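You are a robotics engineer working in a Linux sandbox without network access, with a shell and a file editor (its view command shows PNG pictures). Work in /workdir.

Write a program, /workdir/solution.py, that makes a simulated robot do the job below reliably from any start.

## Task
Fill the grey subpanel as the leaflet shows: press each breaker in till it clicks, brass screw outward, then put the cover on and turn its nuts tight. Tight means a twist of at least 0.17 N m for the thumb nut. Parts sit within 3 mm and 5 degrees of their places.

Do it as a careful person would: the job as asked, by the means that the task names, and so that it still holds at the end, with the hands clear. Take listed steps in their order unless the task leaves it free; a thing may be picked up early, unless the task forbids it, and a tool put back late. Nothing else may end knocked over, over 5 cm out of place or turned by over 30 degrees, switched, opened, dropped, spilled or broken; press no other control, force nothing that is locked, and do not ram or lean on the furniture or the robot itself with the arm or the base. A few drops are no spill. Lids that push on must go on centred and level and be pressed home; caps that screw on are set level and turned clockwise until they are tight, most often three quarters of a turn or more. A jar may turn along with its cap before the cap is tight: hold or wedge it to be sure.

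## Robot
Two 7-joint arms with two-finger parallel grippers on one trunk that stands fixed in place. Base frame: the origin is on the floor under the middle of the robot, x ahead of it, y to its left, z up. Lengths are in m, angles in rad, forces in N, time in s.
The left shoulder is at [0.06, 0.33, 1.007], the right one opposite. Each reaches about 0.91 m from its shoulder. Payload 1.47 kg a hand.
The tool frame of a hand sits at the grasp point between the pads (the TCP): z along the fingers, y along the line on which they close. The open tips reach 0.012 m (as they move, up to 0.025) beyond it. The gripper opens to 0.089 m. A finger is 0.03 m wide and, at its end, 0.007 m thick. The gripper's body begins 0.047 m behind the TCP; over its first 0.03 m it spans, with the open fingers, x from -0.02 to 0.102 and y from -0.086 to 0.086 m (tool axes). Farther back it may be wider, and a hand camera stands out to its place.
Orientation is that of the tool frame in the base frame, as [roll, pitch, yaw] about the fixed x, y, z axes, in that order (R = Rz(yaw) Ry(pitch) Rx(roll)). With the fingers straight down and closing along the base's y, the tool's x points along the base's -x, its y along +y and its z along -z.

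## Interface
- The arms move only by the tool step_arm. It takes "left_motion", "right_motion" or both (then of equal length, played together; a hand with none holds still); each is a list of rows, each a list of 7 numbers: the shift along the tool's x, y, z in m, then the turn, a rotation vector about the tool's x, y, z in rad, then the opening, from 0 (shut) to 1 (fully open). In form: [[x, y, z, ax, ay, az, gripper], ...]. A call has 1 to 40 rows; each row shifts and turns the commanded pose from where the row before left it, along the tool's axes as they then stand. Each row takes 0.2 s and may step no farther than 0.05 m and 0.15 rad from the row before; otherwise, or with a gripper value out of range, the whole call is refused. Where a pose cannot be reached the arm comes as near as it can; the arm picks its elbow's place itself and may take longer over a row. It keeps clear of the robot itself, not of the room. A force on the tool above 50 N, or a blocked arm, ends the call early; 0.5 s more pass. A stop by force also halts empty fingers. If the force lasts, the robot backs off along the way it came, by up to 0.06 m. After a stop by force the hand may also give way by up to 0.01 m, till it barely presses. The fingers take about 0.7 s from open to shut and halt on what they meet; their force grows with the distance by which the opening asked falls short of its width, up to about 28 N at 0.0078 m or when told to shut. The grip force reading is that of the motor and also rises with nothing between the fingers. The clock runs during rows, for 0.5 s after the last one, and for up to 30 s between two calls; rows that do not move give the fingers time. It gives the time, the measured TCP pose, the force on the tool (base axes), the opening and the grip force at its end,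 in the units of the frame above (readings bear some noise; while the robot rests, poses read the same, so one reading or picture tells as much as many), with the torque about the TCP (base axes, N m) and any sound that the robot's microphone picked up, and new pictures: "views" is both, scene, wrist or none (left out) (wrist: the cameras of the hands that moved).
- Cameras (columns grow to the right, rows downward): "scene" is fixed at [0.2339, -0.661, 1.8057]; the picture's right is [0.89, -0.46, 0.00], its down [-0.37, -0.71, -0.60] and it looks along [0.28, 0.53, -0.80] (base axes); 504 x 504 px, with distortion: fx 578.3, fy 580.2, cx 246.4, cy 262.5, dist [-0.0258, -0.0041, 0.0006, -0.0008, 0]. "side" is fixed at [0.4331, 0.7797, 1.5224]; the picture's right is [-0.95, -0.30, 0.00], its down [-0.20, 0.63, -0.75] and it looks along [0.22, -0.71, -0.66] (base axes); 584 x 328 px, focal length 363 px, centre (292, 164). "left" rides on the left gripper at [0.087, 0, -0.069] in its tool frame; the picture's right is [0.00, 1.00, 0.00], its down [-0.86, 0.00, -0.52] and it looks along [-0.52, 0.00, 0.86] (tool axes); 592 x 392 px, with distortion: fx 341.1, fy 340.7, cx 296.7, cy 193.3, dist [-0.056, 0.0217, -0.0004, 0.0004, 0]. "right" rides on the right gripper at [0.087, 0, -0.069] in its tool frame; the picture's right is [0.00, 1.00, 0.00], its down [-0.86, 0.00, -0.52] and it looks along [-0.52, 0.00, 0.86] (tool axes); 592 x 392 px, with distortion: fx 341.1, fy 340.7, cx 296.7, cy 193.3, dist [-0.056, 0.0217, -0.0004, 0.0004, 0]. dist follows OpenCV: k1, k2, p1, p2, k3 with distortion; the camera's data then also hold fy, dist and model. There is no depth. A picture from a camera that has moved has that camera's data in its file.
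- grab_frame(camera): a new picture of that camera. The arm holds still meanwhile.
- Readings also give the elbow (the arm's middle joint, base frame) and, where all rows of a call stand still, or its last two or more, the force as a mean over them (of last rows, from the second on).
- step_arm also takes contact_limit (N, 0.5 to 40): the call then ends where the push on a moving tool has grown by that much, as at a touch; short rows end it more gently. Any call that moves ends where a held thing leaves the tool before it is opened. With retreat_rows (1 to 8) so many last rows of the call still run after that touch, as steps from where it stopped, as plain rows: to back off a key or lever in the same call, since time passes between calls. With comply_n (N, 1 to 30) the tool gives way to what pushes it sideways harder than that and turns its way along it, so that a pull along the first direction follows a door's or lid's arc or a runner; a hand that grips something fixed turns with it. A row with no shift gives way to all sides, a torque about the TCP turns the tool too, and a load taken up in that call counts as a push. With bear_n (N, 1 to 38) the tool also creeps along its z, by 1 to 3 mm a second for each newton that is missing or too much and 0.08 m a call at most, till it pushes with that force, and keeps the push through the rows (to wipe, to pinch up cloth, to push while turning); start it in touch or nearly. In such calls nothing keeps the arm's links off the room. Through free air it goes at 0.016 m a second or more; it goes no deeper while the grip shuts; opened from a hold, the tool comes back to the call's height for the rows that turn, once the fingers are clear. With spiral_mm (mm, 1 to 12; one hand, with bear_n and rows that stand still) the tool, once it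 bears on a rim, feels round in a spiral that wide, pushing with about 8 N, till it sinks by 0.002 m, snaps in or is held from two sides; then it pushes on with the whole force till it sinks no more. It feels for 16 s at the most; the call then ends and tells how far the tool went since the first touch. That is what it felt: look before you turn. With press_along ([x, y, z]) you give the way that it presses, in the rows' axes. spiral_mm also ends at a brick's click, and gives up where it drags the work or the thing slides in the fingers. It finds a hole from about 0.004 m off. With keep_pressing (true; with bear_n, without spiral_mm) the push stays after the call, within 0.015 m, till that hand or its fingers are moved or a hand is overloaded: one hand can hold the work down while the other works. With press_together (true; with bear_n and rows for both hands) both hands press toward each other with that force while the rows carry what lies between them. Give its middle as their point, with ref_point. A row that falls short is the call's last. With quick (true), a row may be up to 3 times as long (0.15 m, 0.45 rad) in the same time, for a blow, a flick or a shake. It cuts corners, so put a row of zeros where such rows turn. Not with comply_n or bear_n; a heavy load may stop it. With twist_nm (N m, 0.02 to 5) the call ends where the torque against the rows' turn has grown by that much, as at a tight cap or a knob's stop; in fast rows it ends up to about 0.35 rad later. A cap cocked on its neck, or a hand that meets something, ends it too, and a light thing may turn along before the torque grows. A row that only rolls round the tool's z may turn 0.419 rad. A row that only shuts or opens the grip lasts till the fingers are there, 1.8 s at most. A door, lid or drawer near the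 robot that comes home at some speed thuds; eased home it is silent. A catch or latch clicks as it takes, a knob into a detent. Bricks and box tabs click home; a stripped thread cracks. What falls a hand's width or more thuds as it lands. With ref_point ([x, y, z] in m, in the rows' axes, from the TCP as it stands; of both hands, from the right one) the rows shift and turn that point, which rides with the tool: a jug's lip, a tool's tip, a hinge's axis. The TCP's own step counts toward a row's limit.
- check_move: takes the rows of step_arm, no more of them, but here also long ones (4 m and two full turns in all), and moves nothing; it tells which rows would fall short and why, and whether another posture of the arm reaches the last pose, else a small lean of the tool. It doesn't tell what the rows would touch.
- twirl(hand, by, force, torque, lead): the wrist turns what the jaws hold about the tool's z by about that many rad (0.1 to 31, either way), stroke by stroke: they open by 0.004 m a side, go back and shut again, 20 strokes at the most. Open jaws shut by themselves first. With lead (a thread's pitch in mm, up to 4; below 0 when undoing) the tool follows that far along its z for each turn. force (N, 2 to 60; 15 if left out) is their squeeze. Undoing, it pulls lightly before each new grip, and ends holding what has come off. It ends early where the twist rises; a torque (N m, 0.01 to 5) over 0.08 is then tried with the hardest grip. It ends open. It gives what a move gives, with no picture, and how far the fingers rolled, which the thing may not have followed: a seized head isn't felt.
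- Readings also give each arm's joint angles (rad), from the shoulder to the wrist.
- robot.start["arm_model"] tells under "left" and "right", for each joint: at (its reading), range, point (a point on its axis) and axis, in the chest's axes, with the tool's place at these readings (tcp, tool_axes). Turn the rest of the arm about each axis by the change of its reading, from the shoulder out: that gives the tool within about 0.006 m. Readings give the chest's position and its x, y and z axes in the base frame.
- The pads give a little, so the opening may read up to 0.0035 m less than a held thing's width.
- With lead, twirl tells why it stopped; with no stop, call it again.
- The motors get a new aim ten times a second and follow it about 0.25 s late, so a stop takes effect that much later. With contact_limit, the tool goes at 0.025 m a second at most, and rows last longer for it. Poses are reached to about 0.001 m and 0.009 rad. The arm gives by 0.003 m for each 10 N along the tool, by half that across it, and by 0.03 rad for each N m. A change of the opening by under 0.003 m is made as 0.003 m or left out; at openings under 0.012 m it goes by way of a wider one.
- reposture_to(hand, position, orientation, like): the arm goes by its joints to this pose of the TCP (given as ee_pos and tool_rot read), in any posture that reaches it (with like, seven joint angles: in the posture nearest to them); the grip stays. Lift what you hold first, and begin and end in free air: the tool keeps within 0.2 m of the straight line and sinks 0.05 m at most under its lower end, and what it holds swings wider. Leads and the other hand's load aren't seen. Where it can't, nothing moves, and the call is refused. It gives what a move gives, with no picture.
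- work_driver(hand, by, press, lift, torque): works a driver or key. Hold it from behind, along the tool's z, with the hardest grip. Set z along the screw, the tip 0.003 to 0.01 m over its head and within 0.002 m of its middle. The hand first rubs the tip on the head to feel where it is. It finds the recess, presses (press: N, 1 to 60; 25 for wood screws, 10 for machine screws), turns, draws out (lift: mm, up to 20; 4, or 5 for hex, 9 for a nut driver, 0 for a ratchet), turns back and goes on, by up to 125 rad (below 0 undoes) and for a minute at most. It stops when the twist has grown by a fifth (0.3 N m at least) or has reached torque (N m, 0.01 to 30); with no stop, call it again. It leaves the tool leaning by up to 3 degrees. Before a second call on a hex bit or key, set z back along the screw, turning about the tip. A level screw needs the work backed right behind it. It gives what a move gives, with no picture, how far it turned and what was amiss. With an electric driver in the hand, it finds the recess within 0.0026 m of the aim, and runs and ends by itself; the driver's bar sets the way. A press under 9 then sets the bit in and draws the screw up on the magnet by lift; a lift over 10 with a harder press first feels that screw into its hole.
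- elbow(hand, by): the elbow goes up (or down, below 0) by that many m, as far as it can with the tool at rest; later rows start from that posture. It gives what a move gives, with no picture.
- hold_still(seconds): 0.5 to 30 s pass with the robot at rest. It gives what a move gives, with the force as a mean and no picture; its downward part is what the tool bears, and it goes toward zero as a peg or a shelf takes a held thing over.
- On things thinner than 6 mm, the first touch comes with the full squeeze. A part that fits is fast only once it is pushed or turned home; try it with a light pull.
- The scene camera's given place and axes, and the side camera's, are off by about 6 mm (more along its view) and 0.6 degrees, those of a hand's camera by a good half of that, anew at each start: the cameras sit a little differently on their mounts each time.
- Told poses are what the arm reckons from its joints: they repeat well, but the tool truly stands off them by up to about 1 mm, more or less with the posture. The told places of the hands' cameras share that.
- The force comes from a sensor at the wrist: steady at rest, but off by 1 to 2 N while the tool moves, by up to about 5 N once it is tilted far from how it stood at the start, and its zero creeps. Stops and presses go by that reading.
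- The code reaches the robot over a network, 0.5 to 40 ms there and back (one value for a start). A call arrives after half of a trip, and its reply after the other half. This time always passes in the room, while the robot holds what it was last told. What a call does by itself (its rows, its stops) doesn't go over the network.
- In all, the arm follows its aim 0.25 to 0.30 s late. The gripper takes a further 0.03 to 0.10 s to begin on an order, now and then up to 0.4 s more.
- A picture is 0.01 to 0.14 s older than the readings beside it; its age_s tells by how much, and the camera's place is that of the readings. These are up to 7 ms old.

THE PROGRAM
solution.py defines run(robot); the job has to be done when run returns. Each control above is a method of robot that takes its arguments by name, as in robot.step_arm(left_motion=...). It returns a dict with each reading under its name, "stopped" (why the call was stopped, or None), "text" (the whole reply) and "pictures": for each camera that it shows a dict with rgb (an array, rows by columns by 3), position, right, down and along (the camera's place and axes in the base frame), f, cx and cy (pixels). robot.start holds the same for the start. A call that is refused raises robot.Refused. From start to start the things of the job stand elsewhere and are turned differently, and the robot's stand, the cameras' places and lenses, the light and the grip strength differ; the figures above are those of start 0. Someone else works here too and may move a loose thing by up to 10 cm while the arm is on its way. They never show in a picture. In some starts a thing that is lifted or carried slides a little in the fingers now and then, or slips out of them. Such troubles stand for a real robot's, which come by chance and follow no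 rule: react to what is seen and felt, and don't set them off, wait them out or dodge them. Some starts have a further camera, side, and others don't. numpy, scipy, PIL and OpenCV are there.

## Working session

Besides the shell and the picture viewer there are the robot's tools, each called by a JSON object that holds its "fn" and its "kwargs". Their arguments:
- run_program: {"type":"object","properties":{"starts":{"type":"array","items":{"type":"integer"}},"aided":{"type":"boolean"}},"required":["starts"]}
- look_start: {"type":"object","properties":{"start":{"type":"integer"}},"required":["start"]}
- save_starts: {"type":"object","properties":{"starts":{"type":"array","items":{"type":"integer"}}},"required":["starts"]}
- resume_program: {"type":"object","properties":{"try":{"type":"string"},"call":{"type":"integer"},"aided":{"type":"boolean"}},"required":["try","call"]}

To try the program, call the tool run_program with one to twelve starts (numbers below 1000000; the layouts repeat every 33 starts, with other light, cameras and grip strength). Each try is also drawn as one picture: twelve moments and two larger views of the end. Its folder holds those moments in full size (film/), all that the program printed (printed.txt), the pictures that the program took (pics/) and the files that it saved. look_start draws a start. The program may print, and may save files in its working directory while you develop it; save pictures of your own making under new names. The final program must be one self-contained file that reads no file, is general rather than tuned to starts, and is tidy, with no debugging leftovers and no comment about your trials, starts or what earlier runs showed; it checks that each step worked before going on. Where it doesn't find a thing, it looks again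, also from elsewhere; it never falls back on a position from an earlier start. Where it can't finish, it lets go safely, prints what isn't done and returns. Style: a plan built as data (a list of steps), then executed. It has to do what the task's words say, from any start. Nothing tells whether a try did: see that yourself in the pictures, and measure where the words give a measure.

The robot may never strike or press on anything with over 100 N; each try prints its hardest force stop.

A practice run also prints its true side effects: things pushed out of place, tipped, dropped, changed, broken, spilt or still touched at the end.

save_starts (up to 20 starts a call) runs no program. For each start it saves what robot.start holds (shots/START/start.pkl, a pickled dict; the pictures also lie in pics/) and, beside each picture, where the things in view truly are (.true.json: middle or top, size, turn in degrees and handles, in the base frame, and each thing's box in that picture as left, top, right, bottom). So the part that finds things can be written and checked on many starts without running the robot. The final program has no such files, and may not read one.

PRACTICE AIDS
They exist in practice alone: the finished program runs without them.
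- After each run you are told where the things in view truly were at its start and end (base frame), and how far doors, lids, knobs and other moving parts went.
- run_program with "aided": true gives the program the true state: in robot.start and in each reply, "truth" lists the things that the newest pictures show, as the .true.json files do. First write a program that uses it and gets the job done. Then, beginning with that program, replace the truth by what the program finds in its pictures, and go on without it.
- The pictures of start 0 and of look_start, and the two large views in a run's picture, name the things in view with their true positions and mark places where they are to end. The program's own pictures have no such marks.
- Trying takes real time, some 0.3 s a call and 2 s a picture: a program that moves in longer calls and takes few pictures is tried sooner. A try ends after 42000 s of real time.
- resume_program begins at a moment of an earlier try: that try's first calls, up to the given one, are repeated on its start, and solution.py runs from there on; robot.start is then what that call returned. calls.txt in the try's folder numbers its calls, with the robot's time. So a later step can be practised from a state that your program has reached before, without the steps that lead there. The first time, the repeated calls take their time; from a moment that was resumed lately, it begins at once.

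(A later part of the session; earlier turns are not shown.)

```bash
cd /workdir; cat src/f_job.py
```

```text
# ---------------------------------------------------------------- the job

ATTEMPTS = 10
TIGHT = 0.2
NEAR, FAR = -1, 1

# Views as point (x, y to the arm's side), turn, lean and distance; and as turn and lean about one point.
OVERVIEW = [((0.62, 0.33), 0, 31, 0.36), ((0.76, 0.33), 0, 31, 0.36),
            ((0.70, 0.15), 15, 31, 0.36), ((0.62, 0.08), 5, 31, 0.33)]
ROUND_PANEL = [(-32, 31), (-67, 28), (0, 46), (48, 33), (0, 14)]
ROUND_THING = [(0, 30), (-55, 28), (50, 30)]


@dataclass(frozen=True)
class Fit:
    """How a kind goes onto its seat. Heights are above the seat."""
    gates: tuple     # heights at which it is lined up anew
    within: float    # how exactly
    home: float      # a touch below this height means that it is on
    drop: float      # the fingers may let go this high where they have no room
    push: float      # N


FITS = {kind: Fit((0.054, 0.014), 0.45 * MM, 0.003, 0.027, 4) for kind in POLES}
FITS.update(cover=Fit((0.022,), 0.6 * MM, 0.002, 0, 7), nut=Fit((0.015,), 0.4 * MM, 0.009, 0, 3))
FEELING = np.array([(0, 0), (0, 0), (0, 1), (0, -1), (1, 0), (-1, 0)]) * 0.5 * MM


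@dataclass(frozen=True, eq=False)
class Step:
    words: str
    action: str
    kind: str = None
    seat: np.ndarray = None   # in the panel's frame


def breaker_step(kind, row, slot):
    """Slots count from the cable gland's end; a two-pole breaker also takes the next one."""
    seat = shift(row * 39.3 * MM, (5 - slot - POLES[kind] / 2) * PITCH * MM, 11.3 * MM) @ spin(Z, 90 - 90 * row)
    return Step(f"press the {kind} breaker into slot {slot} of the {'far' if row == FAR else 'near'} row",
                "fit_breaker", kind, seat)


LEAFLET = [("main", NEAR, 1),
           ("double", FAR, 3), ("double", FAR, 7),
           ("red", FAR, 2), ("red", FAR, 6), ("red", NEAR, 4), ("red", NEAR, 3),
           ("blue", FAR, 1), ("blue", NEAR, 7), ("blue", NEAR, 5), ("blue", NEAR, 8),
           ("white", FAR, 5), ("white", NEAR, 6)]

PLAN = [Step("find the panel", "find_panel"),
        Step("find the parts", "find_parts"),
        *(breaker_step(*entry) for entry in LEAFLET),
        Step("put the cover on", "fit_cover", "cover", shift(0, 0, RIM * MM)),
        *(Step(f"turn nut {k + 1} tight", "fit_nut", "nut", shift((stud + (RIM + COVER_THICK) * Z) * MM))
          for k, stud in enumerate(STUDS))]


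class Job:
    def __init__(self, robot):
        self.scene = Scene(Counter(step.kind for step in PLAN if step.kind))
        self.arms = [Arm(robot, name, self.scene) for name in ("left", "right")]
        self.planner = Planner(self.scene, self.arms)
        self.arm, self.focus, self.attempt = None, None, 0

    def carry_out(self, step):
        """Try a step until it has worked. Tells whether it has."""
        for self.attempt in range(ATTEMPTS):
            self.planner.doubt = 0.7 * max(0, self.attempt - 1)
            try:
                if self.attempt and step.kind:
                    self.recover()
                getattr(self, step.action)(step)
                return True
            except Setback as setback:
                print(f"{step.words}: {setback}")
        return False

    def finish(self):
        """Set down whatever is still held and take the hands clear."""
        for arm, action in itertools.product(self.arms, (self.empty, self.empty, lambda arm: arm.travel(arm.park))):
            try:
                action(arm)
            except Setback as setback:
                print(f"clearing up: {setback}")

    def use(self, arm):
        """Work with this arm from now on, the other one out of its way."""
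        if self.arm not in (None, arm):
            self.arm.travel(self.arm.park)
        self.arm = arm
        return arm

    # Looking

    def elsewhere(self, spread):
        """An offset that makes each new attempt look from somewhere else."""
        return self.planner.chance.uniform(-1, 1, np.shape(spread)) * spread * (self.attempt > 1)

    def overview(self, arm):
        self.use(arm)
        return [arm.look_at(np.array([x, y * arm.side, self.scene.level]) + self.elsewhere([0.03, 0.05, 0]),
                            turn + self.elsewhere(30), lean, distance) for (x, y), turn, lean, distance in OVERVIEW]

    def look_round(self, arm, point, angles):
        return [arm.look_at(point, turn + self.elsewhere(15), lean, 0.25) for turn, lean in angles]

    def find_panel(self, step):
        self.views = []
        for arm in self.arms:
            arm.mount[:] = np.eye(4)
            views = self.overview(arm)
            if arm is self.arms[0]:
                self.scene.find_panel(views)
            self.scene.calibrate(views[2:] + self.look_round(arm, self.scene.panel.pose[:3, 3], ROUND_PANEL))
            self.views += views

    def find_parts(self, step):
        if self.attempt:
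            self.views = [view for arm in self.arms for view in self.overview(arm)]
        self.scene.discover(self.views, BENCH, thorough=self.attempt > 2)
        if self.scene.missing():
            raise Setback(f"not yet seen: {dict(self.scene.missing())}")
        self.planner.note_worktop()

    def recover(self):
        """Empty the hands and see how things now lie: where the setback was, and if need be everywhere."""
        for arm in self.arms:
            self.empty(arm)
        if self.focus is not None:
            views = self.look_round(self.arm, self.focus, ROUND_THING)
            self.scene.review(views)
            self.scene.discover(views, BENCH[norm(BENCH - self.focus[:2], axis=1) < 0.15], thorough=True)
        if self.scene.missing() or self.attempt % 3 == 0:
            views = [view for arm in sorted(self.arms, key=lambda a: a is not self.arm) for view in self.overview(arm)]
            self.scene.review(views)
            self.scene.discover(views, BENCH, thorough=True)

    # Carrying

    def seat(self, step):
        return self.scene.panel.pose @ step.seat

    def seated(self, step, distance, degrees):
        """The loose thing of a step's kind that sits on its seat, if any."""
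        for thing in self.scene.loose(step.kind):
            miss = offset(thing.pose, self.seat(step), thing.shape.centre)
            if thing.shape.round:
                miss[[2, 5]] = max(0, -miss[2] - (STUD_TOP - RIM) * MM), 0
            if norm(miss[:3]) < distance and norm(miss[3:]) < np.radians(degrees):
                return thing
        return None

    def pick(self, hop):
        arm, thing, hold = self.use(hop.arm), hop.thing, hop.grasp["hold"].copy()
        self.focus = thing.centre
        planned = {other: other.pose for other in self.scene.loose() if norm(other.centre - thing.centre) < 0.1}
        arm.travel(thing.pose @ hold, hop.grasp["opening"])
        if (arm.pose - thing.pose @ hold)[2, 3] > 0.07 and arm.touch(up(thing.pose @ hold, 0.06), 6):
            raise Setback("the hand met something")
        view = arm.look()
        if not self.scene.follow(thing, [view], FLAT):
            self.scene.forget(thing)
        self.scene.review([view])
        if any(other not in self.scene.things or norm(place(pose, other.shape.centre) - other.centre) > 0.005
               or (not other.shape.round and not close(pose, other.pose, 0.01, 5)) for other, pose in planned.items()):
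            raise Setback("things do not lie as they did")
        if thing.shape.round:
            thing.pose = shift(thing.centre - place(planned[thing], thing.shape.centre)) @ planned[thing]
        goal = thing.pose @ hold
        arm.settle(up(goal, (arm.pose - goal)[2, 3]), 0.8 * MM)
        if arm.touch(goal, 4):
            if (arm.pose - goal)[2, 3] > 0.003:
                raise Setback("the fingers met something")
            arm.move(up(arm.pose, 1.5 * MM))
        arm.grip(0)
        if not -0.004 < arm.width - hop.grasp["width"] < 0.002:
            self.scene.forget(thing)
            raise Setback(f"the fingers did not close on the {thing.kind}")
        arm.take(thing, hold @ shift(place(inv(goal), arm.pose[:3, 3]) * [1, 0, 1]))
        if arm.move(up(arm.aim, 0.03), step=0.008):
            raise Setback(f"the {thing.kind} did not come up")

    def inspect(self, arm, view):
        """See how the load now sits between the fingers."""
        if self.scene.follow(arm.load, [view], GRIPPED, arm.pose[:3, :3]):
            arm.hold = inv(arm.load.pose) @ arm.pose

    def let_go(self, arm):
        thing = arm.release()
        arm.grip(arm.width + LET_GO)
        arm.rise()
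        return thing

    def set_down(self, arm, goal):
        self.focus = place(goal, arm.load.shape.centre)
        arm.travel(goal @ arm.hold)
        view = arm.look()
        self.inspect(arm, view)
        self.scene.review([view])
        arm.settle(arm.aloft(goal @ arm.hold), MM)
        if arm.touch(up(goal @ arm.hold, -0.006), 3 + 4 * (arm.load.kind == "cover")):
            if (arm.load.pose - goal)[2, 3] > 0.03:
                raise Setback(f"something is in the way of the {arm.load.kind}")
        thing = self.let_go(arm)
        thing.pose = goal
        if not self.scene.follow(thing, [arm.look()]):
            self.scene.forget(thing)
            raise Setback(f"the {thing.kind} did not stay where it was put")

    def empty(self, arm):
        if arm.load and arm.width > 0.003:
            self.set_down(arm, self.planner.resting_place(arm))
        elif arm.load:
            thing = arm.release()
            self.focus = np.r_[thing.centre[:2], self.scene.level + 0.03]
            self.scene.forget(thing)
        elif arm.opening == 0 and arm.width > 0.003:
            arm.grip(arm.width + LET_GO)

    def fetch(self, step):
        """Get a thing for a step into a hand that can take it to its seat. Gives the arm and that seat."""
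        for _ in range(6):
            strays = [thing for thing in self.scene.loose() if self.scene.on_panel(thing)]
            things = strays[:1] or self.scene.loose(step.kind)
            if not things:
                raise Setback(f"no {step.kind} is to be seen")
            turns = range(0, 360, 15) if things[0].shape.round else [0]
            seats = [self.seat(step) @ spin(Z, turn) for turn in turns if things[0].kind == step.kind]
            hop = self.planner.next_hop(things, seats, FITS[step.kind].drop)
            seat = inv(self.scene.panel.pose) @ hop.goal
            self.pick(hop)
            if hop.final:
                return hop.arm, seat
            self.set_down(hop.arm, hop.goal)
        raise Setback(f"the {step.kind} will not come to hand")

    def lower(self, arm, seat):
        """Bring the load down onto a seat of the panel, lining it up at each gate and after each snag."""
        thing, fit, snags = arm.load, FITS[arm.load.kind], 0
        self.focus = place(self.scene.panel.pose @ seat, thing.shape.centre)
        arm.travel(self.scene.panel.pose @ seat @ arm.hold)
        for _ in range(16):
            view = arm.look()
            self.inspect(arm, view)
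            self.scene.sight_panel(view)
            goal = self.scene.panel.pose @ shift(*FEELING[snags], 0) @ seat
            if thing.shape.round:
                goal = goal @ spin(Z, np.degrees(offset(goal, thing.pose)[5]))
            goal = goal @ arm.hold
            height = (arm.pose - goal)[2, 3]
            floor = MARGIN - self.planner.terrain(thing).room(goal[None], arm.width + LET_GO)[0]
            if floor > fit.drop + 0.006:
                raise Setback(f"the fingers have no room to put the {thing.kind} down")
            arm.settle(up(goal, height), fit.within, place(inv(arm.hold), thing.shape.corners))
            if floor > fit.home and height < floor + 0.003:
                return
            below = [gate for gate in fit.gates if floor + 0.004 < gate < height - 0.004]
            gate = max(below, default=floor if floor > fit.home else -0.006)
            touched = arm.touch(up(goal, gate), fit.push)
            if (arm.pose - goal)[2, 3] < max(fit.home, floor + 0.002 * touched - 0.004 * (not touched)):
                return
            if touched:
                snags += 1
                if snags == len(FEELING):
                    break
                arm.move(up(arm.pose, 0.005))
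        raise Setback(f"the {thing.kind} does not go down onto its seat")

    def bring(self, step, distance, degrees):
        """See to it that a thing sits on a step's seat, and give that thing."""
        if not self.seated(step, distance, degrees):
            arm, seat = self.fetch(step)
            self.lower(arm, seat)
            thing = self.let_go(arm)
            thing.pose = up(thing.pose, 0 if thing.shape.round else (self.seat(step) - thing.pose)[2, 3])
            view = arm.look()
            self.scene.sight_panel(view)
            if not self.scene.follow(thing, [view], FREE) or not self.seated(step, distance, degrees):
                self.scene.forget(thing)
                raise Setback(f"the {thing.kind} does not sit on its seat")
        return self.seated(step, distance, degrees)

    # The steps

    def fit_breaker(self, step):
        thing = self.bring(step, 0.003, 3.5)
        thing.pose = self.seat(step)
        arm, hold = self.planner.pressing(thing, sorted(self.arms, key=lambda arm: arm is not self.arm))
        self.use(arm).travel(self.seat(step) @ hold, 0)
        self.scene.sight_panel(arm.look())
        goal = self.seat(step) @ hold
        arm.move(up(goal, 0.012))
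        arm.settle(up(goal, 0.012), 0.7 * MM)
        rest, arm.sounds = arm.force, []
        if not arm.touch(up(goal, -0.008), 3) or abs(arm.pose - goal)[2, 3] > 0.004:
            self.scene.forget(thing)
            raise Setback("the fingers did not find the breaker where it should be")
        start, outward = arm.aim, (goal[:3, 3] - arm.shoulder) * [1, 1, 0]
        for _ in range(14):
            push = arm.force - rest
            if "snap" in " ".join(arm.sounds) or push[2] > 45:
                break
            deeper = min(0.005, (47.5 - push[2]) / 1300) * (Z + 0.2 * outward / norm(outward))
            if arm.follow([shift(push * [0.0002, 0.0002, 0] - deeper) @ arm.aim]):
                break
        arm.move(up(start, 0.01), step=0.01)
        if "snap" not in " ".join(arm.sounds):
            self.scene.forget(thing)
            raise Setback("the breaker did not click")
        thing.pose, thing.fitted = up(self.seat(step), -1.1 * MM), True

    def fit_cover(self, step):
        cover = self.bring(step, 0.002, 1)
        cover.pose, cover.fitted = self.seat(step), True

    def fit_nut(self, step):
        nut = self.bring(step, 0.003, 15)
        arm, hold, sweep = self.planner.strokes(nut, self.seat(step))
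        self.use(arm).travel(self.seat(step) @ spin(Z, sweep[len(sweep) // 2]) @ hold, 0.036)
        self.scene.sight_panel(arm.look())
        seat = self.seat(step)
        arm.travel(seat @ spin(Z, sweep[0]) @ hold)
        if arm.touch(up(seat @ spin(Z, sweep[0]) @ hold, 0.001), 5):
            raise Setback("the fingers met something")
        turned, stalls = 0, 0
        while stalls < 2 and turned < 10 * 360:
            angle, stalled = self.stroke(arm, seat, hold, sweep)
            turned, stalls = turned + angle, (stalls + 1) * stalled
        arm.rise()
        view = arm.look()
        self.scene.sight_panel(view)
        nut.pose = self.seat(step)
        if stalls < 2 or not self.scene.follow(nut, [view], LEVEL) or norm((nut.pose - self.seat(step))[:3, 3]) > 0.003:
            self.scene.forget(nut)
            raise Setback("the nut is not down tight")
        nut.fitted = True

    def stroke(self, arm, seat, hold, sweep):
        """Grip a nut, turn it clockwise, let go and turn back. Gives the angle, and whether it stalled."""
        def arc(turns, sink):
            return [up(seat, 0.001 - sink * k / len(turns)) @ spin(Z, turn) @ hold for k, turn in enumerate(turns)]

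        arm.settle(arc(sweep[:1], 0)[0], 0.8 * MM)
        arm.grip(0)
        if abs(arm.width - 0.021) > 0.003:
            raise Setback("the nut is not between the fingers")
        turns = np.linspace(sweep[0], sweep[-1], int((sweep[0] - sweep[-1]) / 8.4) + 2)
        stalled = bool(arm.follow(arc(turns, 0.0015)[1:], twist_nm=TIGHT))
        reached = min(turns, key=lambda turn: norm(offset(arm.pose, seat @ spin(Z, turn) @ hold)[3:]))
        arm.grip(0.034)
        arm.follow(arc(np.linspace(reached, sweep[0], int((sweep[0] - reached) / 22) + 2), 0), still=1, quick=True)
        return sweep[0] - reached, stalled


def run(robot):
    job = Job(robot)
    undone = list(itertools.dropwhile(job.carry_out, PLAN))
    job.finish()
    print("Not done: " + "; ".join(step.words for step in undone) if undone else "The subpanel is filled and closed.")
```

```bash
cd /workdir; cat src/b_vision.py; cat src/c_scene.py
```

```text
# ---------------------------------------------------------------- vision

BINS = 8
NOWHERE = np.zeros((0, 3, 3)), np.zeros((0, 3))

# How far a pose may be expected to shift (m) and turn (rad) in a fit, axis by axis.
FLAT = np.array([0.01, 0.01, 0.0006, 0.002, 0.002, 0.2])
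LEVEL = np.array([0.01, 0.01, 0.01, 0.002, 0.002, 0.2])
FREE = np.array([0.01, 0.01, 0.01, 0.2, 0.2, 0.2])
FIXED = np.array([0.001, 0.001, 0.0005, 0.002, 0.002, 0.004])
GRIPPED = np.array([0.01, 0.0006, 0.01, 0.004, 0.2, 0.004])


class View:
    """An undistorted picture of a hand camera. The mount, shared by its pictures, corrects the told pose."""

    def __init__(self, picture, mount, tool, width, camera=None):
        self.mount, self.camera = mount, camera
        self.told = shift(picture["position"])
        axes = np.array([picture[name] for name in ("right", "down", "along")]).T
        self.told[:3, :3] = Rotation.from_matrix(axes).as_matrix()
        self.focal = np.array([picture["f"], picture.get("fy", picture["f"])])
        self.middle = np.array([picture["cx"], picture["cy"]])
        lens = np.array([[self.focal[0], 0, self.middle[0]], [0, self.focal[1], self.middle[1]], [0, 0, 1]])
        rgb = np.asarray(picture["rgb"], np.float32)
        self.size = np.array(rgb.shape[1::-1])
        maps = cv2.initUndistortRectifyMap(lens, np.array(picture.get("dist", np.zeros(5)), float), None, lens,
                                           tuple(self.size), cv2.CV_32FC1)
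        rgb = cv2.remap(rgb, *maps, cv2.INTER_CUBIC, borderMode=cv2.BORDER_REPLICATE)
        self.rgb = cv2.GaussianBlur(rgb.clip(0, 255), (0, 0), 0.6)
        self.fingers = [place(tool, grid(*ranges)) for ranges in finger_boxes(width)]

    @property
    def pose(self):
        return self.told @ self.mount

    @property
    def eye(self):
        return self.pose[:3, 3]

    def project(self, points):
        local = place(inv(self.pose), points)
        return local[..., :2] / local[..., 2:].clip(min=0.01) * self.focal + self.middle

    def pixels(self, uv):
        u, v = np.moveaxis((uv + 0.5).clip(0, self.size - 1).astype(int), -1, 0)
        return v, u

    @cached_property
    def clear(self):
        """The pixels that show neither the fingers nor the picture's border."""
        mask = np.zeros(self.rgb.shape[:2], np.uint8)
        mask[1:-1, 1:-1] = 1
        for corners in self.fingers:
            cv2.fillConvexPoly(mask, cv2.convexHull(self.project(corners).astype(np.int32)), 0)
        return cv2.erode(mask, np.ones((7, 7))) > 0

    @cached_property
    def tints(self):
        """For each tint, how well each pixel agrees with it (0 to 1); polished brass may also glare."""
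        red, green, blue = np.moveaxis(np.log(self.rgb + 8), -1, 0)
        colour = np.dstack([red - green, blue - green, np.log(self.rgb.mean(-1) + 8)])
        agree = {name: np.exp(-(((colour - np.float32(mean)) / np.float32(spread)) ** 2).sum(-1) ** 2 / 8)
                 for name, (mean, spread) in TINTS.items()}
        agree["brass"] = np.maximum(agree["brass"], 0.8 * (self.rgb[..., :2].min(-1) > 235))
        return np.array(list(agree.values()), np.float16)

    @cached_property
    def gaps(self):
        """For each direction, how many pixels away the nearest edge of that direction is."""
        level = cv2.GaussianBlur(100 * np.log(self.rgb + 30), (0, 0), 0.8)
        dx, dy = (cv2.Sobel(level, cv2.CV_32F, *order) for order in ((1, 0), (0, 1)))
        edges = cv2.Canny(dx.astype(np.int16), dy.astype(np.int16), 12, 24, L2gradient=True) > 0
        along = np.arctan2(2 * (dx * dy).sum(-1), (dx ** 2 - dy ** 2).sum(-1)) / 2 + np.pi / 2
        apart = (along * BINS / np.pi - np.arange(BINS)[:, None, None] + BINS / 2) % BINS - BINS / 2
        return np.array([cv2.distanceTransform(np.uint8(~edges | (np.abs(a) > 0.8)), cv2.DIST_L2, 3).clip(max=99)
                         for a in apart], np.float16)

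    def sees(self, points, others=()):
        seen = self.clear[self.pixels(self.project(points))]
        rays = points - self.eye
        for other in others:
            middle = other.centre - self.eye
            along = (rays @ middle / (rays ** 2).sum(1)).clip(0, 1)
            near = seen & (norm(rays * along[:, None] - middle, axis=1) < other.shape.radius)
            if near.any():
                back = inv(other.pose)
                seen[near] = ~other.shape.hides(place(back, points[near]), place(back, self.eye))
        return seen

    def match(self, thing, others, reach):
        """Look across each visible edge sample of a thing for the picture's edge.

        Gives the samples (in the thing's frame), their normals in the picture, the found edges' places
        along those normals, and a weight that is zero where nothing was found.
        """
        shape = thing.shape
        which = np.flatnonzero(shape.shows(place(inv(thing.pose), self.eye)))
        which = which[self.sees(place(thing.pose, shape.points[which]), [o for o in others if o is not thing])]
        points = shape.points[which]
        if not len(which):
            return points, np.zeros((0, 2)), np.zeros(0), np.zeros(0)
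        uv = self.project(place(thing.pose, points))
        along = self.project(place(thing.pose, points + 1e-4 * shape.tangents[which])) - uv
        along /= norm(along, axis=1, keepdims=True) + 1e-12
        normal = along[:, ::-1] * [1, -1]
        steps = np.arange(-reach - 1, reach + 1.01, 0.5)
        profile = 0
        for aside in (-1.5, 0, 1.5):
            at = np.float32((uv + aside * along)[:, None] + normal[:, None] * steps[:, None])
            profile += cv2.remap(self.rgb, at[..., 0], at[..., 1], cv2.INTER_CUBIC, borderMode=cv2.BORDER_REPLICATE)
        slope = norm(profile[:, 2:] - profile[:, :-2], axis=2) / 3
        before, here, after, steps = slope[:, :-2], slope[:, 1:-1], slope[:, 2:], steps[2:-2]
        contrast = here / (profile[:, 2:-2].mean(2) / 3 + 60) * ((here >= after) & (here > before))
        best = np.arange(len(uv)), (np.sqrt(contrast) * np.exp(-(steps / reach) ** 2)).argmax(1)
        bend = np.minimum(before[best] - 2 * here[best] + after[best], -1e-6)
        found = steps[best[1]] + (0.25 * (before[best] - after[best]) / bend).clip(-0.25, 0.25)
        weight = np.where(contrast[best] > 0.025, (contrast[best] / 0.12).clip(max=1), 0)
        return points, normal, (normal * uv).sum(1) + found, weight

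    def misfit(self, pose, match):
        """The matched points, their misses in pixels, and how those grow as the points shift."""
        points, normal, found, _ = match
        points = place(pose, points)
        local = place(inv(self.pose), points)
        across = normal * self.focal / local[:, 2:]
        slope = np.c_[across, -(across * local[:, :2]).sum(1) / local[:, 2]] @ self.pose[:3, :3].T
        return points, (self.project(points) * normal).sum(1) - found, slope


def refine(thing, views, others=(), give=FLAT, axes=np.eye(3), reaches=(5, 3, 2, 1.5), riders=(), mounts=()):
    """Fit a thing's pose to the pictures' edges, along with what rides on it and the given camera mounts."""
    stiffness = np.diag(np.r_[give, np.tile([0.005] * 3 + [0.006] * 3, len(mounts))] ** -2.0)
    frame = np.kron(np.eye(2), axes)
    stiffness[:6, :6] = frame @ stiffness[:6, :6] @ frame.T
    first, group = thing.pose, [thing, *riders]
    for reach in reaches:
        matches = [(part, view, view.match(part, others, reach)) for part in group for view in views]
        for _ in range(3):
            moved = [offset(first, thing.pose, thing.shape.centre)] + [offset(np.eye(4), m) for m in mounts]
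            normal, pull, pivot = stiffness.copy(), stiffness @ np.concatenate(moved), thing.centre
            for part, view, match in matches:
                points, miss, slope = view.misfit(part.pose, match)
                rows = np.c_[slope, np.cross(points - pivot, slope)]
                for mount in mounts:
                    own = np.c_[slope @ view.pose[:3, :3], np.cross(points - view.eye, slope) @ view.pose[:3, :3]]
                    rows = np.c_[rows, -own * (mount is view.mount)]
                weight = match[3] / (1 + (miss / max(0.4, reach / 3)) ** 2)
                normal += rows.T @ (weight[:, None] * rows)
                pull += rows.T @ (weight * miss)
            steps = -np.linalg.solve(normal, pull).reshape(-1, 6)
            for part in group:
                part.pose = nudge(part.pose, steps[0], pivot)
            for mount, step in zip(mounts, steps[1:]):
                mount[:] = mount @ nudge(np.eye(4), step, np.zeros(3))
    return thing


def evidence(thing, views, others=()):
    """The shares of a thing's visible edges and colours that the pictures confirm, and the share in view."""
    edges, colours = [], []
    probes = place(thing.pose, thing.shape.probes)
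    for view in views:
        match = view.match(thing, others, 2.5)
        edges.append((match[3] > 0) & (np.abs(view.misfit(thing.pose, match)[1]) < 1.2))
        seen = view.sees(probes, [thing, *others])
        colours.append(view.tints[(thing.shape.tints[seen], *view.pixels(view.project(probes[seen])))])
    edges, colours = np.concatenate(edges), np.concatenate(colours).astype(float)
    return edges.sum() / max(len(edges), 1), colours.sum() / max(len(colours), 1), len(edges) / len(thing.shape.points)


def fit_score(thing, views, others):
    """How much of the pictures a thing's pose explains; for choosing among poses of one thing."""
    total = 0
    probes = place(thing.pose, thing.shape.probes)
    for view in views:
        match = view.match(thing, others, 2.5)
        total += ((match[3] > 0) / (1 + view.misfit(thing.pose, match)[1] ** 2) - 0.45).sum()
        seen = view.sees(probes, [thing, *others])
        total += 4 * (view.tints[(thing.shape.tints[seen], *view.pixels(view.project(probes[seen])))] - 0.5).sum()
    return total


def rate(shape, turns, centres, views, slack):
    """Score many poses of a shape at once by the edges and colours that they would explain."""
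    if len(turns) > 2000:
        parts = np.array_split(np.arange(len(turns)), len(turns) // 2000 + 1)
        return np.concatenate([rate(shape, turns[k], centres[k], views, slack) for k in parts])
    points, tangents, shown = shape.sketch
    count = len(tangents)
    total = np.zeros(len(turns))
    for view in views:
        near = np.flatnonzero((np.abs(view.project(centres) - view.middle) < 0.6 * view.size).all(1))
        axes = np.float32(turns[near].transpose(0, 2, 1) @ view.pose[:3, :3])
        origin = np.float32(place(inv(view.pose), centres[near]))
        local = points @ axes + origin[:, None]
        depth = local[..., 2:].clip(min=0.02)
        ray = local[..., :2] / depth
        v, u = view.pixels(ray * np.float32(view.focal) + np.float32(view.middle))
        seen = shown[(np.einsum("hij,hj->hi", axes, -origin) @ GAZES.T).argmax(1)] & view.clear[v, u]
        along = tangents @ axes
        along = along[..., :2] - ray[:, :count] * along[..., 2:]
        bins = np.rint(np.arctan2(along[..., 1], along[..., 0]) * (BINS / np.pi)).astype(int) % BINS
        gap = view.gaps[bins, v[:, :count], u[:, :count]] * depth[:, :count, 0] / np.float32(view.focal[0] * slack)
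        total[near] += (seen[:, :count] * (1 / (1 + gap ** 2) - 0.45)).sum(1)
        total[near] += 2 * (seen[:, count:] * (view.tints[shape.tints, v[:, count:], u[:, count:]] - 0.5)).sum(1)
    return total


def search(kind, turns, centres, views, give=FLAT, axes=np.eye(3), keep=30):
    """The most promising poses of a kind near the given ones, best first."""
    shape, chance = SHAPES[kind], np.random.default_rng(0)
    scale = max(1, shape.radius / 0.1)
    order = np.argsort(-rate(shape, turns, centres, views, 4 * MM * scale))[:3000]
    chosen = []
    while len(order) and len(chosen) < keep:
        chosen.append(order[0])
        alike = np.einsum("hij,ij,j->h", turns[order], turns[order[0]], 3 * Z if shape.round else np.ones(3)) > 2.8
        order = order[~alike | (norm(centres[order] - centres[order[0]], axis=1) > 0.012 * scale)]
    if not chosen:
        return []
    turns, centres = turns[chosen], centres[chosen]
    for size in np.geomspace(4 * MM * scale, 0.7 * MM, 9):
        spread = np.repeat([size, size / shape.radius], 3) * (give >= 0.01)
        steps = chance.normal(size=(len(turns), 50, 6)) * spread * (np.arange(50) > 0)[:, None]
        steps = steps @ np.kron(np.eye(2), axes.T)
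        turned = Rotation.from_rotvec(steps[..., 3:].reshape(-1, 3)).as_matrix() @ turns.repeat(50, 0)
        shifted = (centres[:, None] + steps[..., :3]).reshape(-1, 3)
        scores = rate(shape, turned, shifted, views, size + 0.7 * MM).reshape(-1, 50)
        best = scores.argmax(1) + 50 * np.arange(len(turns))
        turns, centres, scores = turned[best], shifted[best], scores.max(1)
    found = []
    for k in np.argsort(-scores)[:(scores > 0).sum()]:
        pose = shift(centres[k])
        pose[:3, :3] = turns[k]
        found.append(Thing(kind, pose @ shift(-shape.centre)))
    return found


def likely(kind, centres, views):
    """Those centres at which most pictures show the kind's main colour."""
    tint = np.bincount(SHAPES[kind].tints).argmax()
    votes = np.zeros(len(centres))
    for view in views:
        at = view.pixels(view.project(centres))
        near = cv2.dilate(cv2.blur(np.float32(view.tints[tint]), (5, 5)), np.ones((9, 9)))
        votes += view.clear[at] * (near[at] - 0.4)
    return centres[votes > 0]


def lying(kind, attitudes, spots, level, views):
    """Turns and centres of a kind that rests at a level on these spots, in these attitudes and any heading."""
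    shape, turns, centres = SHAPES[kind], [NOWHERE[0]], [NOWHERE[1]]
    for attitude in attitudes:
        height = level - place(attitude, shape.corners - shape.centre)[:, 2].min()
        there = np.c_[spots, np.full(len(spots), height)]
        there = likely(kind, there, views) if shape.radius < 0.1 else there
        step = 360 if shape.round and abs(attitude[2, 2]) > 0.5 else 15 if shape.radius < 0.1 else 10
        for angle in range(0, 360, step):
            turns.append(np.broadcast_to((spin(Z, angle) @ attitude)[:3, :3], (len(there), 3, 3)))
            centres.append(there)
    return np.concatenate(turns), np.concatenate(centres)


def around(thing, give, axes=np.eye(3), count=1500):
    """Turns and centres scattered about a thing's pose, beginning with that pose."""
    spread = give * (give >= 0.01) * np.linspace(0, 1, count)[:, None]
    steps = np.random.default_rng(0).normal(size=(count, 6)) * spread
    steps = steps @ np.kron(np.eye(2), axes.T)
    return Rotation.from_rotvec(steps[:, 3:]).as_matrix() @ thing.pose[:3, :3], thing.centre + steps[:, :3]
# ---------------------------------------------------------------- what is where

BENCH_HEIGHT = 0.74
BENCH = grid(np.arange(0.48, 0.9, 0.006), np.arange(-0.55, 0.55, 0.006))
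BATTENS = 0.014

# The share of a thing's edges that the pictures must confirm.
SURE, FOUND, FOLLOWED = 0.7, 0.6, 0.5


class Setback(Exception):
    """Something went wrong in a way that a new look and a new attempt may put right."""


class Scene:
    """The panel and the parts, as far as the pictures have shown them."""

    def __init__(self, stock):
        self.stock, self.things, self.lost = stock, [], {}
        self.level = BENCH_HEIGHT
        self.panel, self.datums = None, {}

    def others(self, thing):
        return [other for other in self.things if other is not thing]

    def loose(self, kind=None):
        return [thing for thing in self.things if not (thing.fitted or thing.held) and kind in (None, thing.kind)]

    def missing(self):
        return self.stock - Counter(thing.kind for thing in self.things)

    def forget(self, thing):
        if thing in self.things:
            self.things.remove(thing)
            self.lost[thing.kind] = thing

    def on_panel(self, thing):
        return (np.abs(place(inv(self.panel.pose), thing.centre)[:2]) < PANEL_HALF).all()

    def find_panel(self, views):
        """Search the bench for the panel, then make sure that it is neither whole slots off nor end for end."""
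        rough = search("panel", *lying("panel", [UPRIGHT], BENCH[::5], self.level, views), views, LEVEL, keep=15)
        if not rough:
            raise Setback("the panel is not to be seen")
        poses = np.array([rough[0].pose @ shift(0, slots * PITCH * MM, 0) @ spin(Z, turn)
                          for slots, turn in grid(np.arange(-5, 6), (0, 180))])
        found = search("panel", poses[:, :3, :3], place(poses, SHAPES["panel"].centre[None])[:, 0], views, LEVEL)
        found = [refine(guess, views, give=LEVEL) for guess in found[:4] + rough[:1]]
        self.panel = max(found, key=lambda guess: fit_score(guess, views, ()))
        self.panel.fitted = True
        self.things = [self.panel]

    def calibrate(self, views):
        """Fit one camera's mount and the panel together. The panel then gives the bench's height."""
        refine(self.panel, views, give=LEVEL, reaches=(14, 12, 10, 8, 7, 6, 5, 4, 3, 2, 1.5), mounts=[views[0].mount])
        if evidence(self.panel, views)[0] < 0.74:
            raise Setback("the pictures of the panel do not agree")
        self.datums[views[0].camera] = self.panel.pose
        self.level = np.mean([datum[2, 3] for datum in self.datums.values()])

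    def sight_panel(self, view):
        """Take the panel and what is fitted to it as this view shows them, which cancels the arm's own error."""
        back = self.datums[view.camera] @ inv(self.panel.pose)
        riders = [thing for thing in self.others(self.panel) if thing.fitted]
        for thing in (self.panel, *riders):
            thing.pose = back @ thing.pose
        refine(self.panel, [view], self.things, FIXED, reaches=(5, 3.5, 2.5, 1.5), riders=riders)

    def follow(self, thing, views, give=FLAT, axes=np.eye(3)):
        """Fit a thing anew near where it was. Tells whether it is still there."""
        others = self.others(thing)
        found = search(thing.kind, *around(thing, give, axes), views, give, axes, keep=6)[:2]
        found = [refine(guess, views, others, give, axes) for guess in [Thing(thing.kind, thing.pose), *found]]
        best = max(found, key=lambda guess: fit_score(guess, views, others))
        there = trust(best, views, others) > FOLLOWED and not crowded(best, others)
        if there:
            thing.pose = best.pose
        return there

    def review(self, views):
        """Bring the loose things in view up to date, and forget those that are gone."""
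        for thing in self.loose():
            edges, _, seen = evidence(thing, views, self.others(thing))
            if seen > 0.2 and edges < SURE and not self.follow(thing, views) and edges < FOLLOWED:
                self.forget(thing)

    def discover(self, views, spots, thorough):
        """Look for the missing things over these spots: upright, and if thorough then in other poses too."""
        ways = [self.standing, self.where_lost, self.toppled, self.tumbled] if thorough else [self.standing]
        for way, kind in itertools.product(ways, self.missing()):
            wanted = 0
            while self.missing()[kind] not in (0, wanted):
                wanted = self.missing()[kind]
                turns, centres, give = way(kind, spots, views)
                free = ~inside(centres, self.others(self.panel), 6 * MM)
                for guess in search(kind, turns[free], centres[free], views, give)[:4 * wanted + 2]:
                    if self.missing()[kind] and not crowded(guess, self.things):
                        self.admit(guess, views, give, FOUND if way == self.standing else SURE)

    def admit(self, guess, views, give, least):
        """Take a guess, or the same turned end for end, among the known things if the pictures bear it out."""
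        twins = [refine(Thing(guess.kind, guess.pose @ spin(Z, turn)), views, self.things, give) for turn in (0, 180)]
        best = max(twins, key=lambda twin: fit_score(twin, views, self.things))
        if trust(best, views, self.things) > least and not crowded(best, self.things):
            self.things.append(best)

    def bare(self, spots):
        large = [thing for thing in self.things if thing.shape.radius > 0.1]
        return spots[Terrain(self.level, large).bare(spots, 5)]

    def standing(self, kind, spots, views):
        if kind == "cover":
            return *lying(kind, [UPRIGHT], self.bare(spots)[::5], self.level + BATTENS, views), LEVEL
        return *lying(kind, [UPRIGHT], self.bare(spots), self.level, views), FLAT

    def toppled(self, kind, spots, views):
        return *lying(kind, TOPPLED[kind], self.bare(spots), self.level, views), FLAT

    def where_lost(self, kind, spots, views):
        if kind not in self.lost:
            return *NOWHERE, FREE
        spread = np.repeat([0.01 + 0.25 * SHAPES[kind].radius, 0.35], 3)
        return *around(self.lost[kind], spread, count=30000), FREE

    def tumbled(self, kind, spots, views):
        centres = np.vstack([np.c_[spots, np.full(len(spots), self.level + z)] for z in np.arange(0.008, 0.14, 0.006)])
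        centres = likely(kind, centres, views)
        centres = centres[~inside(centres, self.things, 6 * MM)]
        count = min(250000, 500 * len(centres))
        if kind == "cover" or not count:
            return *NOWHERE, FREE
        return Rotation.random(count, random_state=0).as_matrix(), np.resize(centres, (count, 3)), FREE


def trust(thing, views, others):
    edges, colours, seen = evidence(thing, views, others)
    return min(edges, colours + 0.25) if seen > 0.1 else 0


def inside(points, things, margin=2 * MM):
    within = np.zeros(len(points), bool)
    for thing in things:
        near = norm(points - thing.centre, axis=1) < thing.shape.radius
        within[near] |= thing.depth(points[near]) > -margin
    return within


def crowded(thing, others):
    return inside(thing.centre[None], [other for other in others if other.kind != "panel"])[0]
```

```bash
cd /workdir; cat dev/log.py; cat tmp/p1.py; cat tmp/off.py
```

```text
# ======== development logging (not part of the program)
import pickle, sys, os, time, traceback
np.set_printoptions(precision=1, suppress=True, linewidth=200)
U = np.array([1000, 1000, 1000, 57.3, 57.3, 57.3])
D = dict(clock=0, n=0, truth=None, t0=time.time(), calls=0, job=None)
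def L(*a): print('%5.0f c%d' % (D['clock'], D['calls']), *a)
def wrap(cls, name):
    def deco(f):
        old = getattr(cls, name); setattr(cls, name, lambda self, *a, **k: f(old, self, *a, **k))
    return deco
class Spy:
    def __init__(s, r): s.r = r; s.start = r.start; s.Refused = r.Refused
    def __getattr__(s, n):
        def call(**k):
            D['calls'] += 1
            try: o = getattr(s.r, n)(**k)
            except s.r.Refused as e: L('   REFUSED', n, str(e)[:200]); raise
            D['clock'] = o.get('clock', D['clock']); D['truth'] = o.get('truth', D['truth']); D['last'] = o
            if n == 'check_move' and 'short' in o['text'] and any('short' in q for q in o): L('   check', o['text'][:170])
            if n == 'reposture_to': L('   REPOSTURE', o.get('stopped'))
            if o.get('heard') or (o.get('stopped') and not k.get('contact_limit') and not k.get('twist_nm')) or 'left the' in str(o.get('stopped')): L('   !', o.get('heard') or '', str(o.get('stopped') or '')[:110])
            return o
        return call
def vs_truth(t):
    c = [u for u in D['truth'] or [] if t.kind in u['name']]
    if not c: return ''
    u = min(c, key=lambda u: norm(u['centre'] - t.centre)); return 'truth%s tilt %s' % ((u['centre'] - t.centre) * 1000, u['tilt'])
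@wrap(Arm, 'look')
def _(old, a):
    v = old(a); D['n'] += 1; p = dict(D['last']['pictures'][a.name]); cv2.imwrite('v%03d.png' % D['n'], np.asarray(p.pop('rgb'))[..., ::-1])
    p.update(tool=a.pose, width=a.width, truth=D['last'].get('truth'), mount=a.mount.copy(), camera=a.name, datums=a.scene.datums, level=a.scene.level, hold=a.hold, calls=D['calls'], things=[(t.kind, t.pose, t.fitted, t.held) for t in a.scene.things])
    pickle.dump(p, open('v%03d.pkl' % D['n'], 'wb')); return v
@wrap(Job, 'carry_out')
def _(old, j, step):
    L('STEP', step.words, 'real %.0f' % (time.time() - D['t0'])); D['step'] = step
    pickle.dump(dict(index=PLAN.index(step), things=[(t.kind, t.pose, t.fitted) for t in j.scene.things], datums=j.scene.datums, level=j.scene.level, mounts=[a.mount for a in j.arms], worktop=j.planner.worktop, battens=j.planner.battens and j.planner.battens.pose, arm=j.arm and j.arm.name), open('state%d.pkl' % D['calls'], 'wb'))
    return old(j, step)
@wrap(Job, 'recover')
def _(old, j):
    L(' RECOVER', j.attempt, 'v%d' % D['n']); old(j); L(' recovered; missing', dict(j.scene.missing()))
@wrap(Scene, 'calibrate')
def _(old, s, views):
    try: old(s, views)
    finally: L(' calib', offset(np.eye(4), s.panel.pose) * U, offset(np.eye(4), views[0].mount) * U, '%.2f' % evidence(s.panel, views)[0])
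@wrap(Scene, 'admit')
def _(old, s, g, views, give, least):
    n = len(s.things); old(s, g, views, give, least)
    if len(s.things) > n and D['step'].kind: t = s.things[-1]; L('  found', t.kind, t.centre * 1000, 'tilt %.0f trust %.2f' % (tilt(t.pose), trust(t, views, s.others(t))), vs_truth(t))
@wrap(Scene, 'forget')
def _(old, s, t): L('  forget', t.kind, t.centre * 1000, vs_truth(t)); old(s, t)
@wrap(Scene, 'follow')
def _(old, s, t, views, give=FLAT, axes=np.eye(3)):
    p = t.pose; r = old(s, t, views, give, axes); name = {id(FLAT): 'flat', id(FREE): 'free', id(GRIPPED): 'hand', id(LEVEL): 'level'}.get(id(give), 'other')
    x = ''
    if name in ('free', 'level') and D['step'].kind: x = 'seat%s' % (offset(np.eye(4), inv(s.panel.pose @ D['step'].seat) @ t.pose) * U)
    L('  v%d follow' % D['n'], name, t.kind, 'ok' if r else 'FAILED', offset(p, t.pose, t.shape.centre) * U, 'e%.2f c%.2f s%.2f' % evidence(t, views, s.others(t)), x, vs_truth(t)); return r
@wrap(Scene, 'sight_panel')
def _(old, s, v):
    old(s, v); L('  v%d panel' % D['n'], offset(s.datums[v.camera], s.panel.pose) * U, 'e%.2f' % evidence(s.panel, [v], s.things)[0])
@wrap(Job, 'pick')
def _(old, j, h):
    T = h.thing.pose @ h.grasp['hold']; G = h.goal @ h.grasp['hold']
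    L(' HOP', h.thing.kind, h.thing.centre * 1000, 'tilt %.0f' % tilt(h.thing.pose), h.arm.name, 'final' if h.final else 'stage %s tilt %.0f' % (h.goal[:2, 3] * 1000, tilt(h.goal)), 'c%.1f w%.0f/%.0f lean %.0f>%.0f wind %.0f>%.0f slack %.0f>%.0f' % (h.cost, h.grasp['width'] * 1e3, h.grasp['opening'] * 1e3, 180 - tilt(T), 180 - tilt(G), h.arm.winding(T)[1], h.arm.winding(G)[1], h.arm.slack(T) * 1e3, h.arm.slack(G) * 1e3))
    old(j, h)
@wrap(Arm, 'touch')
def _(old, a, goal, limit):
    r = old(a, goal, limit); x = ''
    if a.load and D['step'].kind: x = 'seat%s' % (offset(np.eye(4), inv(a.scene.panel.pose @ D['step'].seat) @ a.load.pose) * U)
    L('  touch', 'HIT' if r else 'free', (a.pose - goal)[:3, 3] * 1000, 'F', a.force, x); return r
@wrap(Job, 'let_go')
def _(old, j, a):
    L('  let go seat', offset(np.eye(4), inv(a.scene.panel.pose @ D['step'].seat) @ a.load.pose) * U, 'F', a.force); return old(j, a)
@wrap(Arm, 'read')
def _(old, a, o):
    if 'snap' in str(o.get('heard')): L('  snap after F', a.force, 'now', np.array(o[a.name + '_wrist_force']))
    if D.get('twist') and o.get('stopped'): L('   twist stop', o['stopped'][:90], 'M', np.round(o[a.name + '_moment'], 3).tolist(), 'F', np.array(o[a.name + '_wrist_force']))
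    old(a, o)
@wrap(Job, 'stroke')
def _(old, j, a, *args):
    D['twist'] = True; r = old(j, a, *args); D['twist'] = False; L('  stroke %.0f' % r[0], r[1]); return r
def run(robot):
    sys.stdout = open('log.txt', 'w', buffering=1)
    try:
        job = Job(Spy(robot)); D['job'] = job; plan = globals().get('prepare', lambda j: PLAN)(job)
        undone = list(itertools.dropwhile(job.carry_out, plan)); job.finish()
        L('END', [s.words for s in undone], 'real %.0f' % (time.time() - D['t0']))
    except Exception:
        traceback.print_exc(file=sys.stdout); undone = ['crash']
    sys.stdout = sys.__stdout__; print('undone', len(undone))
import sys,pickle,time
sys.path.insert(0,'/workdir'); from solution import *
np.set_printoptions(precision=2,suppress=True,linewidth=170)
class R:
    start=pickle.load(open('/workdir/shots/0/start.pkl','rb')); Refused=RuntimeError
    def check_move(s,**k): return {}
for s in map(int,sys.argv[1:]):
    J=Job(R()); S=J.scene; S.things=[Thing(*t) for t in pickle.load(open(f'/workdir/tmp/things{s}.pkl','rb'))]; S.panel=S.things[0]; S.panel.fitted=True; J.planner.note_worktop(); out=[]
    for st in PLAN[2:]:
        for i in range(5):
            t0=time.time(); turns=range(0,360,15) if st.kind=='nut' else [0]
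            h=J.planner.next_hop(S.loose(st.kind),[J.seat(st)@spin(Z,a) for a in turns],FITS[st.kind].drop); T=h.thing.pose@h.grasp['hold']; G=h.goal@h.grasp['hold']
            out.append('%s %s %s c%.1f w%.0f/%.0f lean%.0f wind%.0f>%.0f slack%.0f>%.0f %.0fs'%(h.thing.kind,h.arm.name[0],'F' if h.final else 'stage%s'%h.goal[:2,3],h.cost,h.grasp['width']*1e3,h.grasp['opening']*1e3,180-tilt(T),h.arm.winding(T)[1],h.arm.winding(G)[1],h.arm.slack(T)*1e3,h.arm.slack(G)*1e3,time.time()-t0))
            h.thing.pose=h.goal
            if h.final: h.thing.fitted=True; break
        if st.kind in POLES:
            a,hold=J.planner.pressing(h.thing,[h.arm]+[a for a in J.arms if a is not h.arm]); G=h.goal@hold; out[-1]+=' press %s x%.0f lean%.0f wind%.0f'%(a.name[0],place(hold,[-.015,0,.025])[0]*1e3,180-tilt(G),a.winding(G)[1])
        if st.kind=='nut':
            a,hold,sw=J.planner.strokes(h.thing,J.seat(st)); out[-1]+=' strokes %s lean%.0f %.0f..%.0f'%(a.name[0],180-tilt(hold),sw[0],sw[-1])
    print(s,len(out),'hops'); print('\n'.join(out if len(sys.argv)==2 else [o for o in out if 'stage' in o]))
import sys,pickle,glob,time
exec(open('/workdir/src/a_geometry.py').read()+open('/workdir/src/b_vision.py').read()+open('/workdir/src/c_scene.py').read())
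np.set_printoptions(precision=2,suppress=True,linewidth=170)
def mk(f,mount,w=FULLY_OPEN):
    p=pickle.load(open(f,'rb')); v=View(p,mount,p['tool'],p.get('width',w),f.split('/')[-1][0]); v.truth=p.get('truth'); return v
def draw(v,things,s=2,others=()):
    im=cv2.resize(v.rgb.astype(np.uint8),None,fx=s,fy=s,interpolation=cv2.INTER_CUBIC)
    for t in things:
        m=v.match(t,[o for o in others if o is not t],2.5)
        if not len(m[0]): continue
        P,miss,_=v.misfit(t.pose,m)
        for u,ok in zip(v.project(P),(m[3]>0)&(abs(miss)<1.2)): cv2.circle(im,tuple(((u+.5)*s-.5).round().astype(int)),1+(s>2),(255,0,255) if ok else (0,255,255),-1)
    return im
def sheet(ims,cols,name='a.png'):
    ims=list(ims)
    while len(ims)%cols: ims.append(ims[0]*0)
    cv2.imwrite('/workdir/tmp/'+name,np.vstack([np.hstack(ims[r:r+cols]) for r in range(0,len(ims),cols)])[...,::-1])
```

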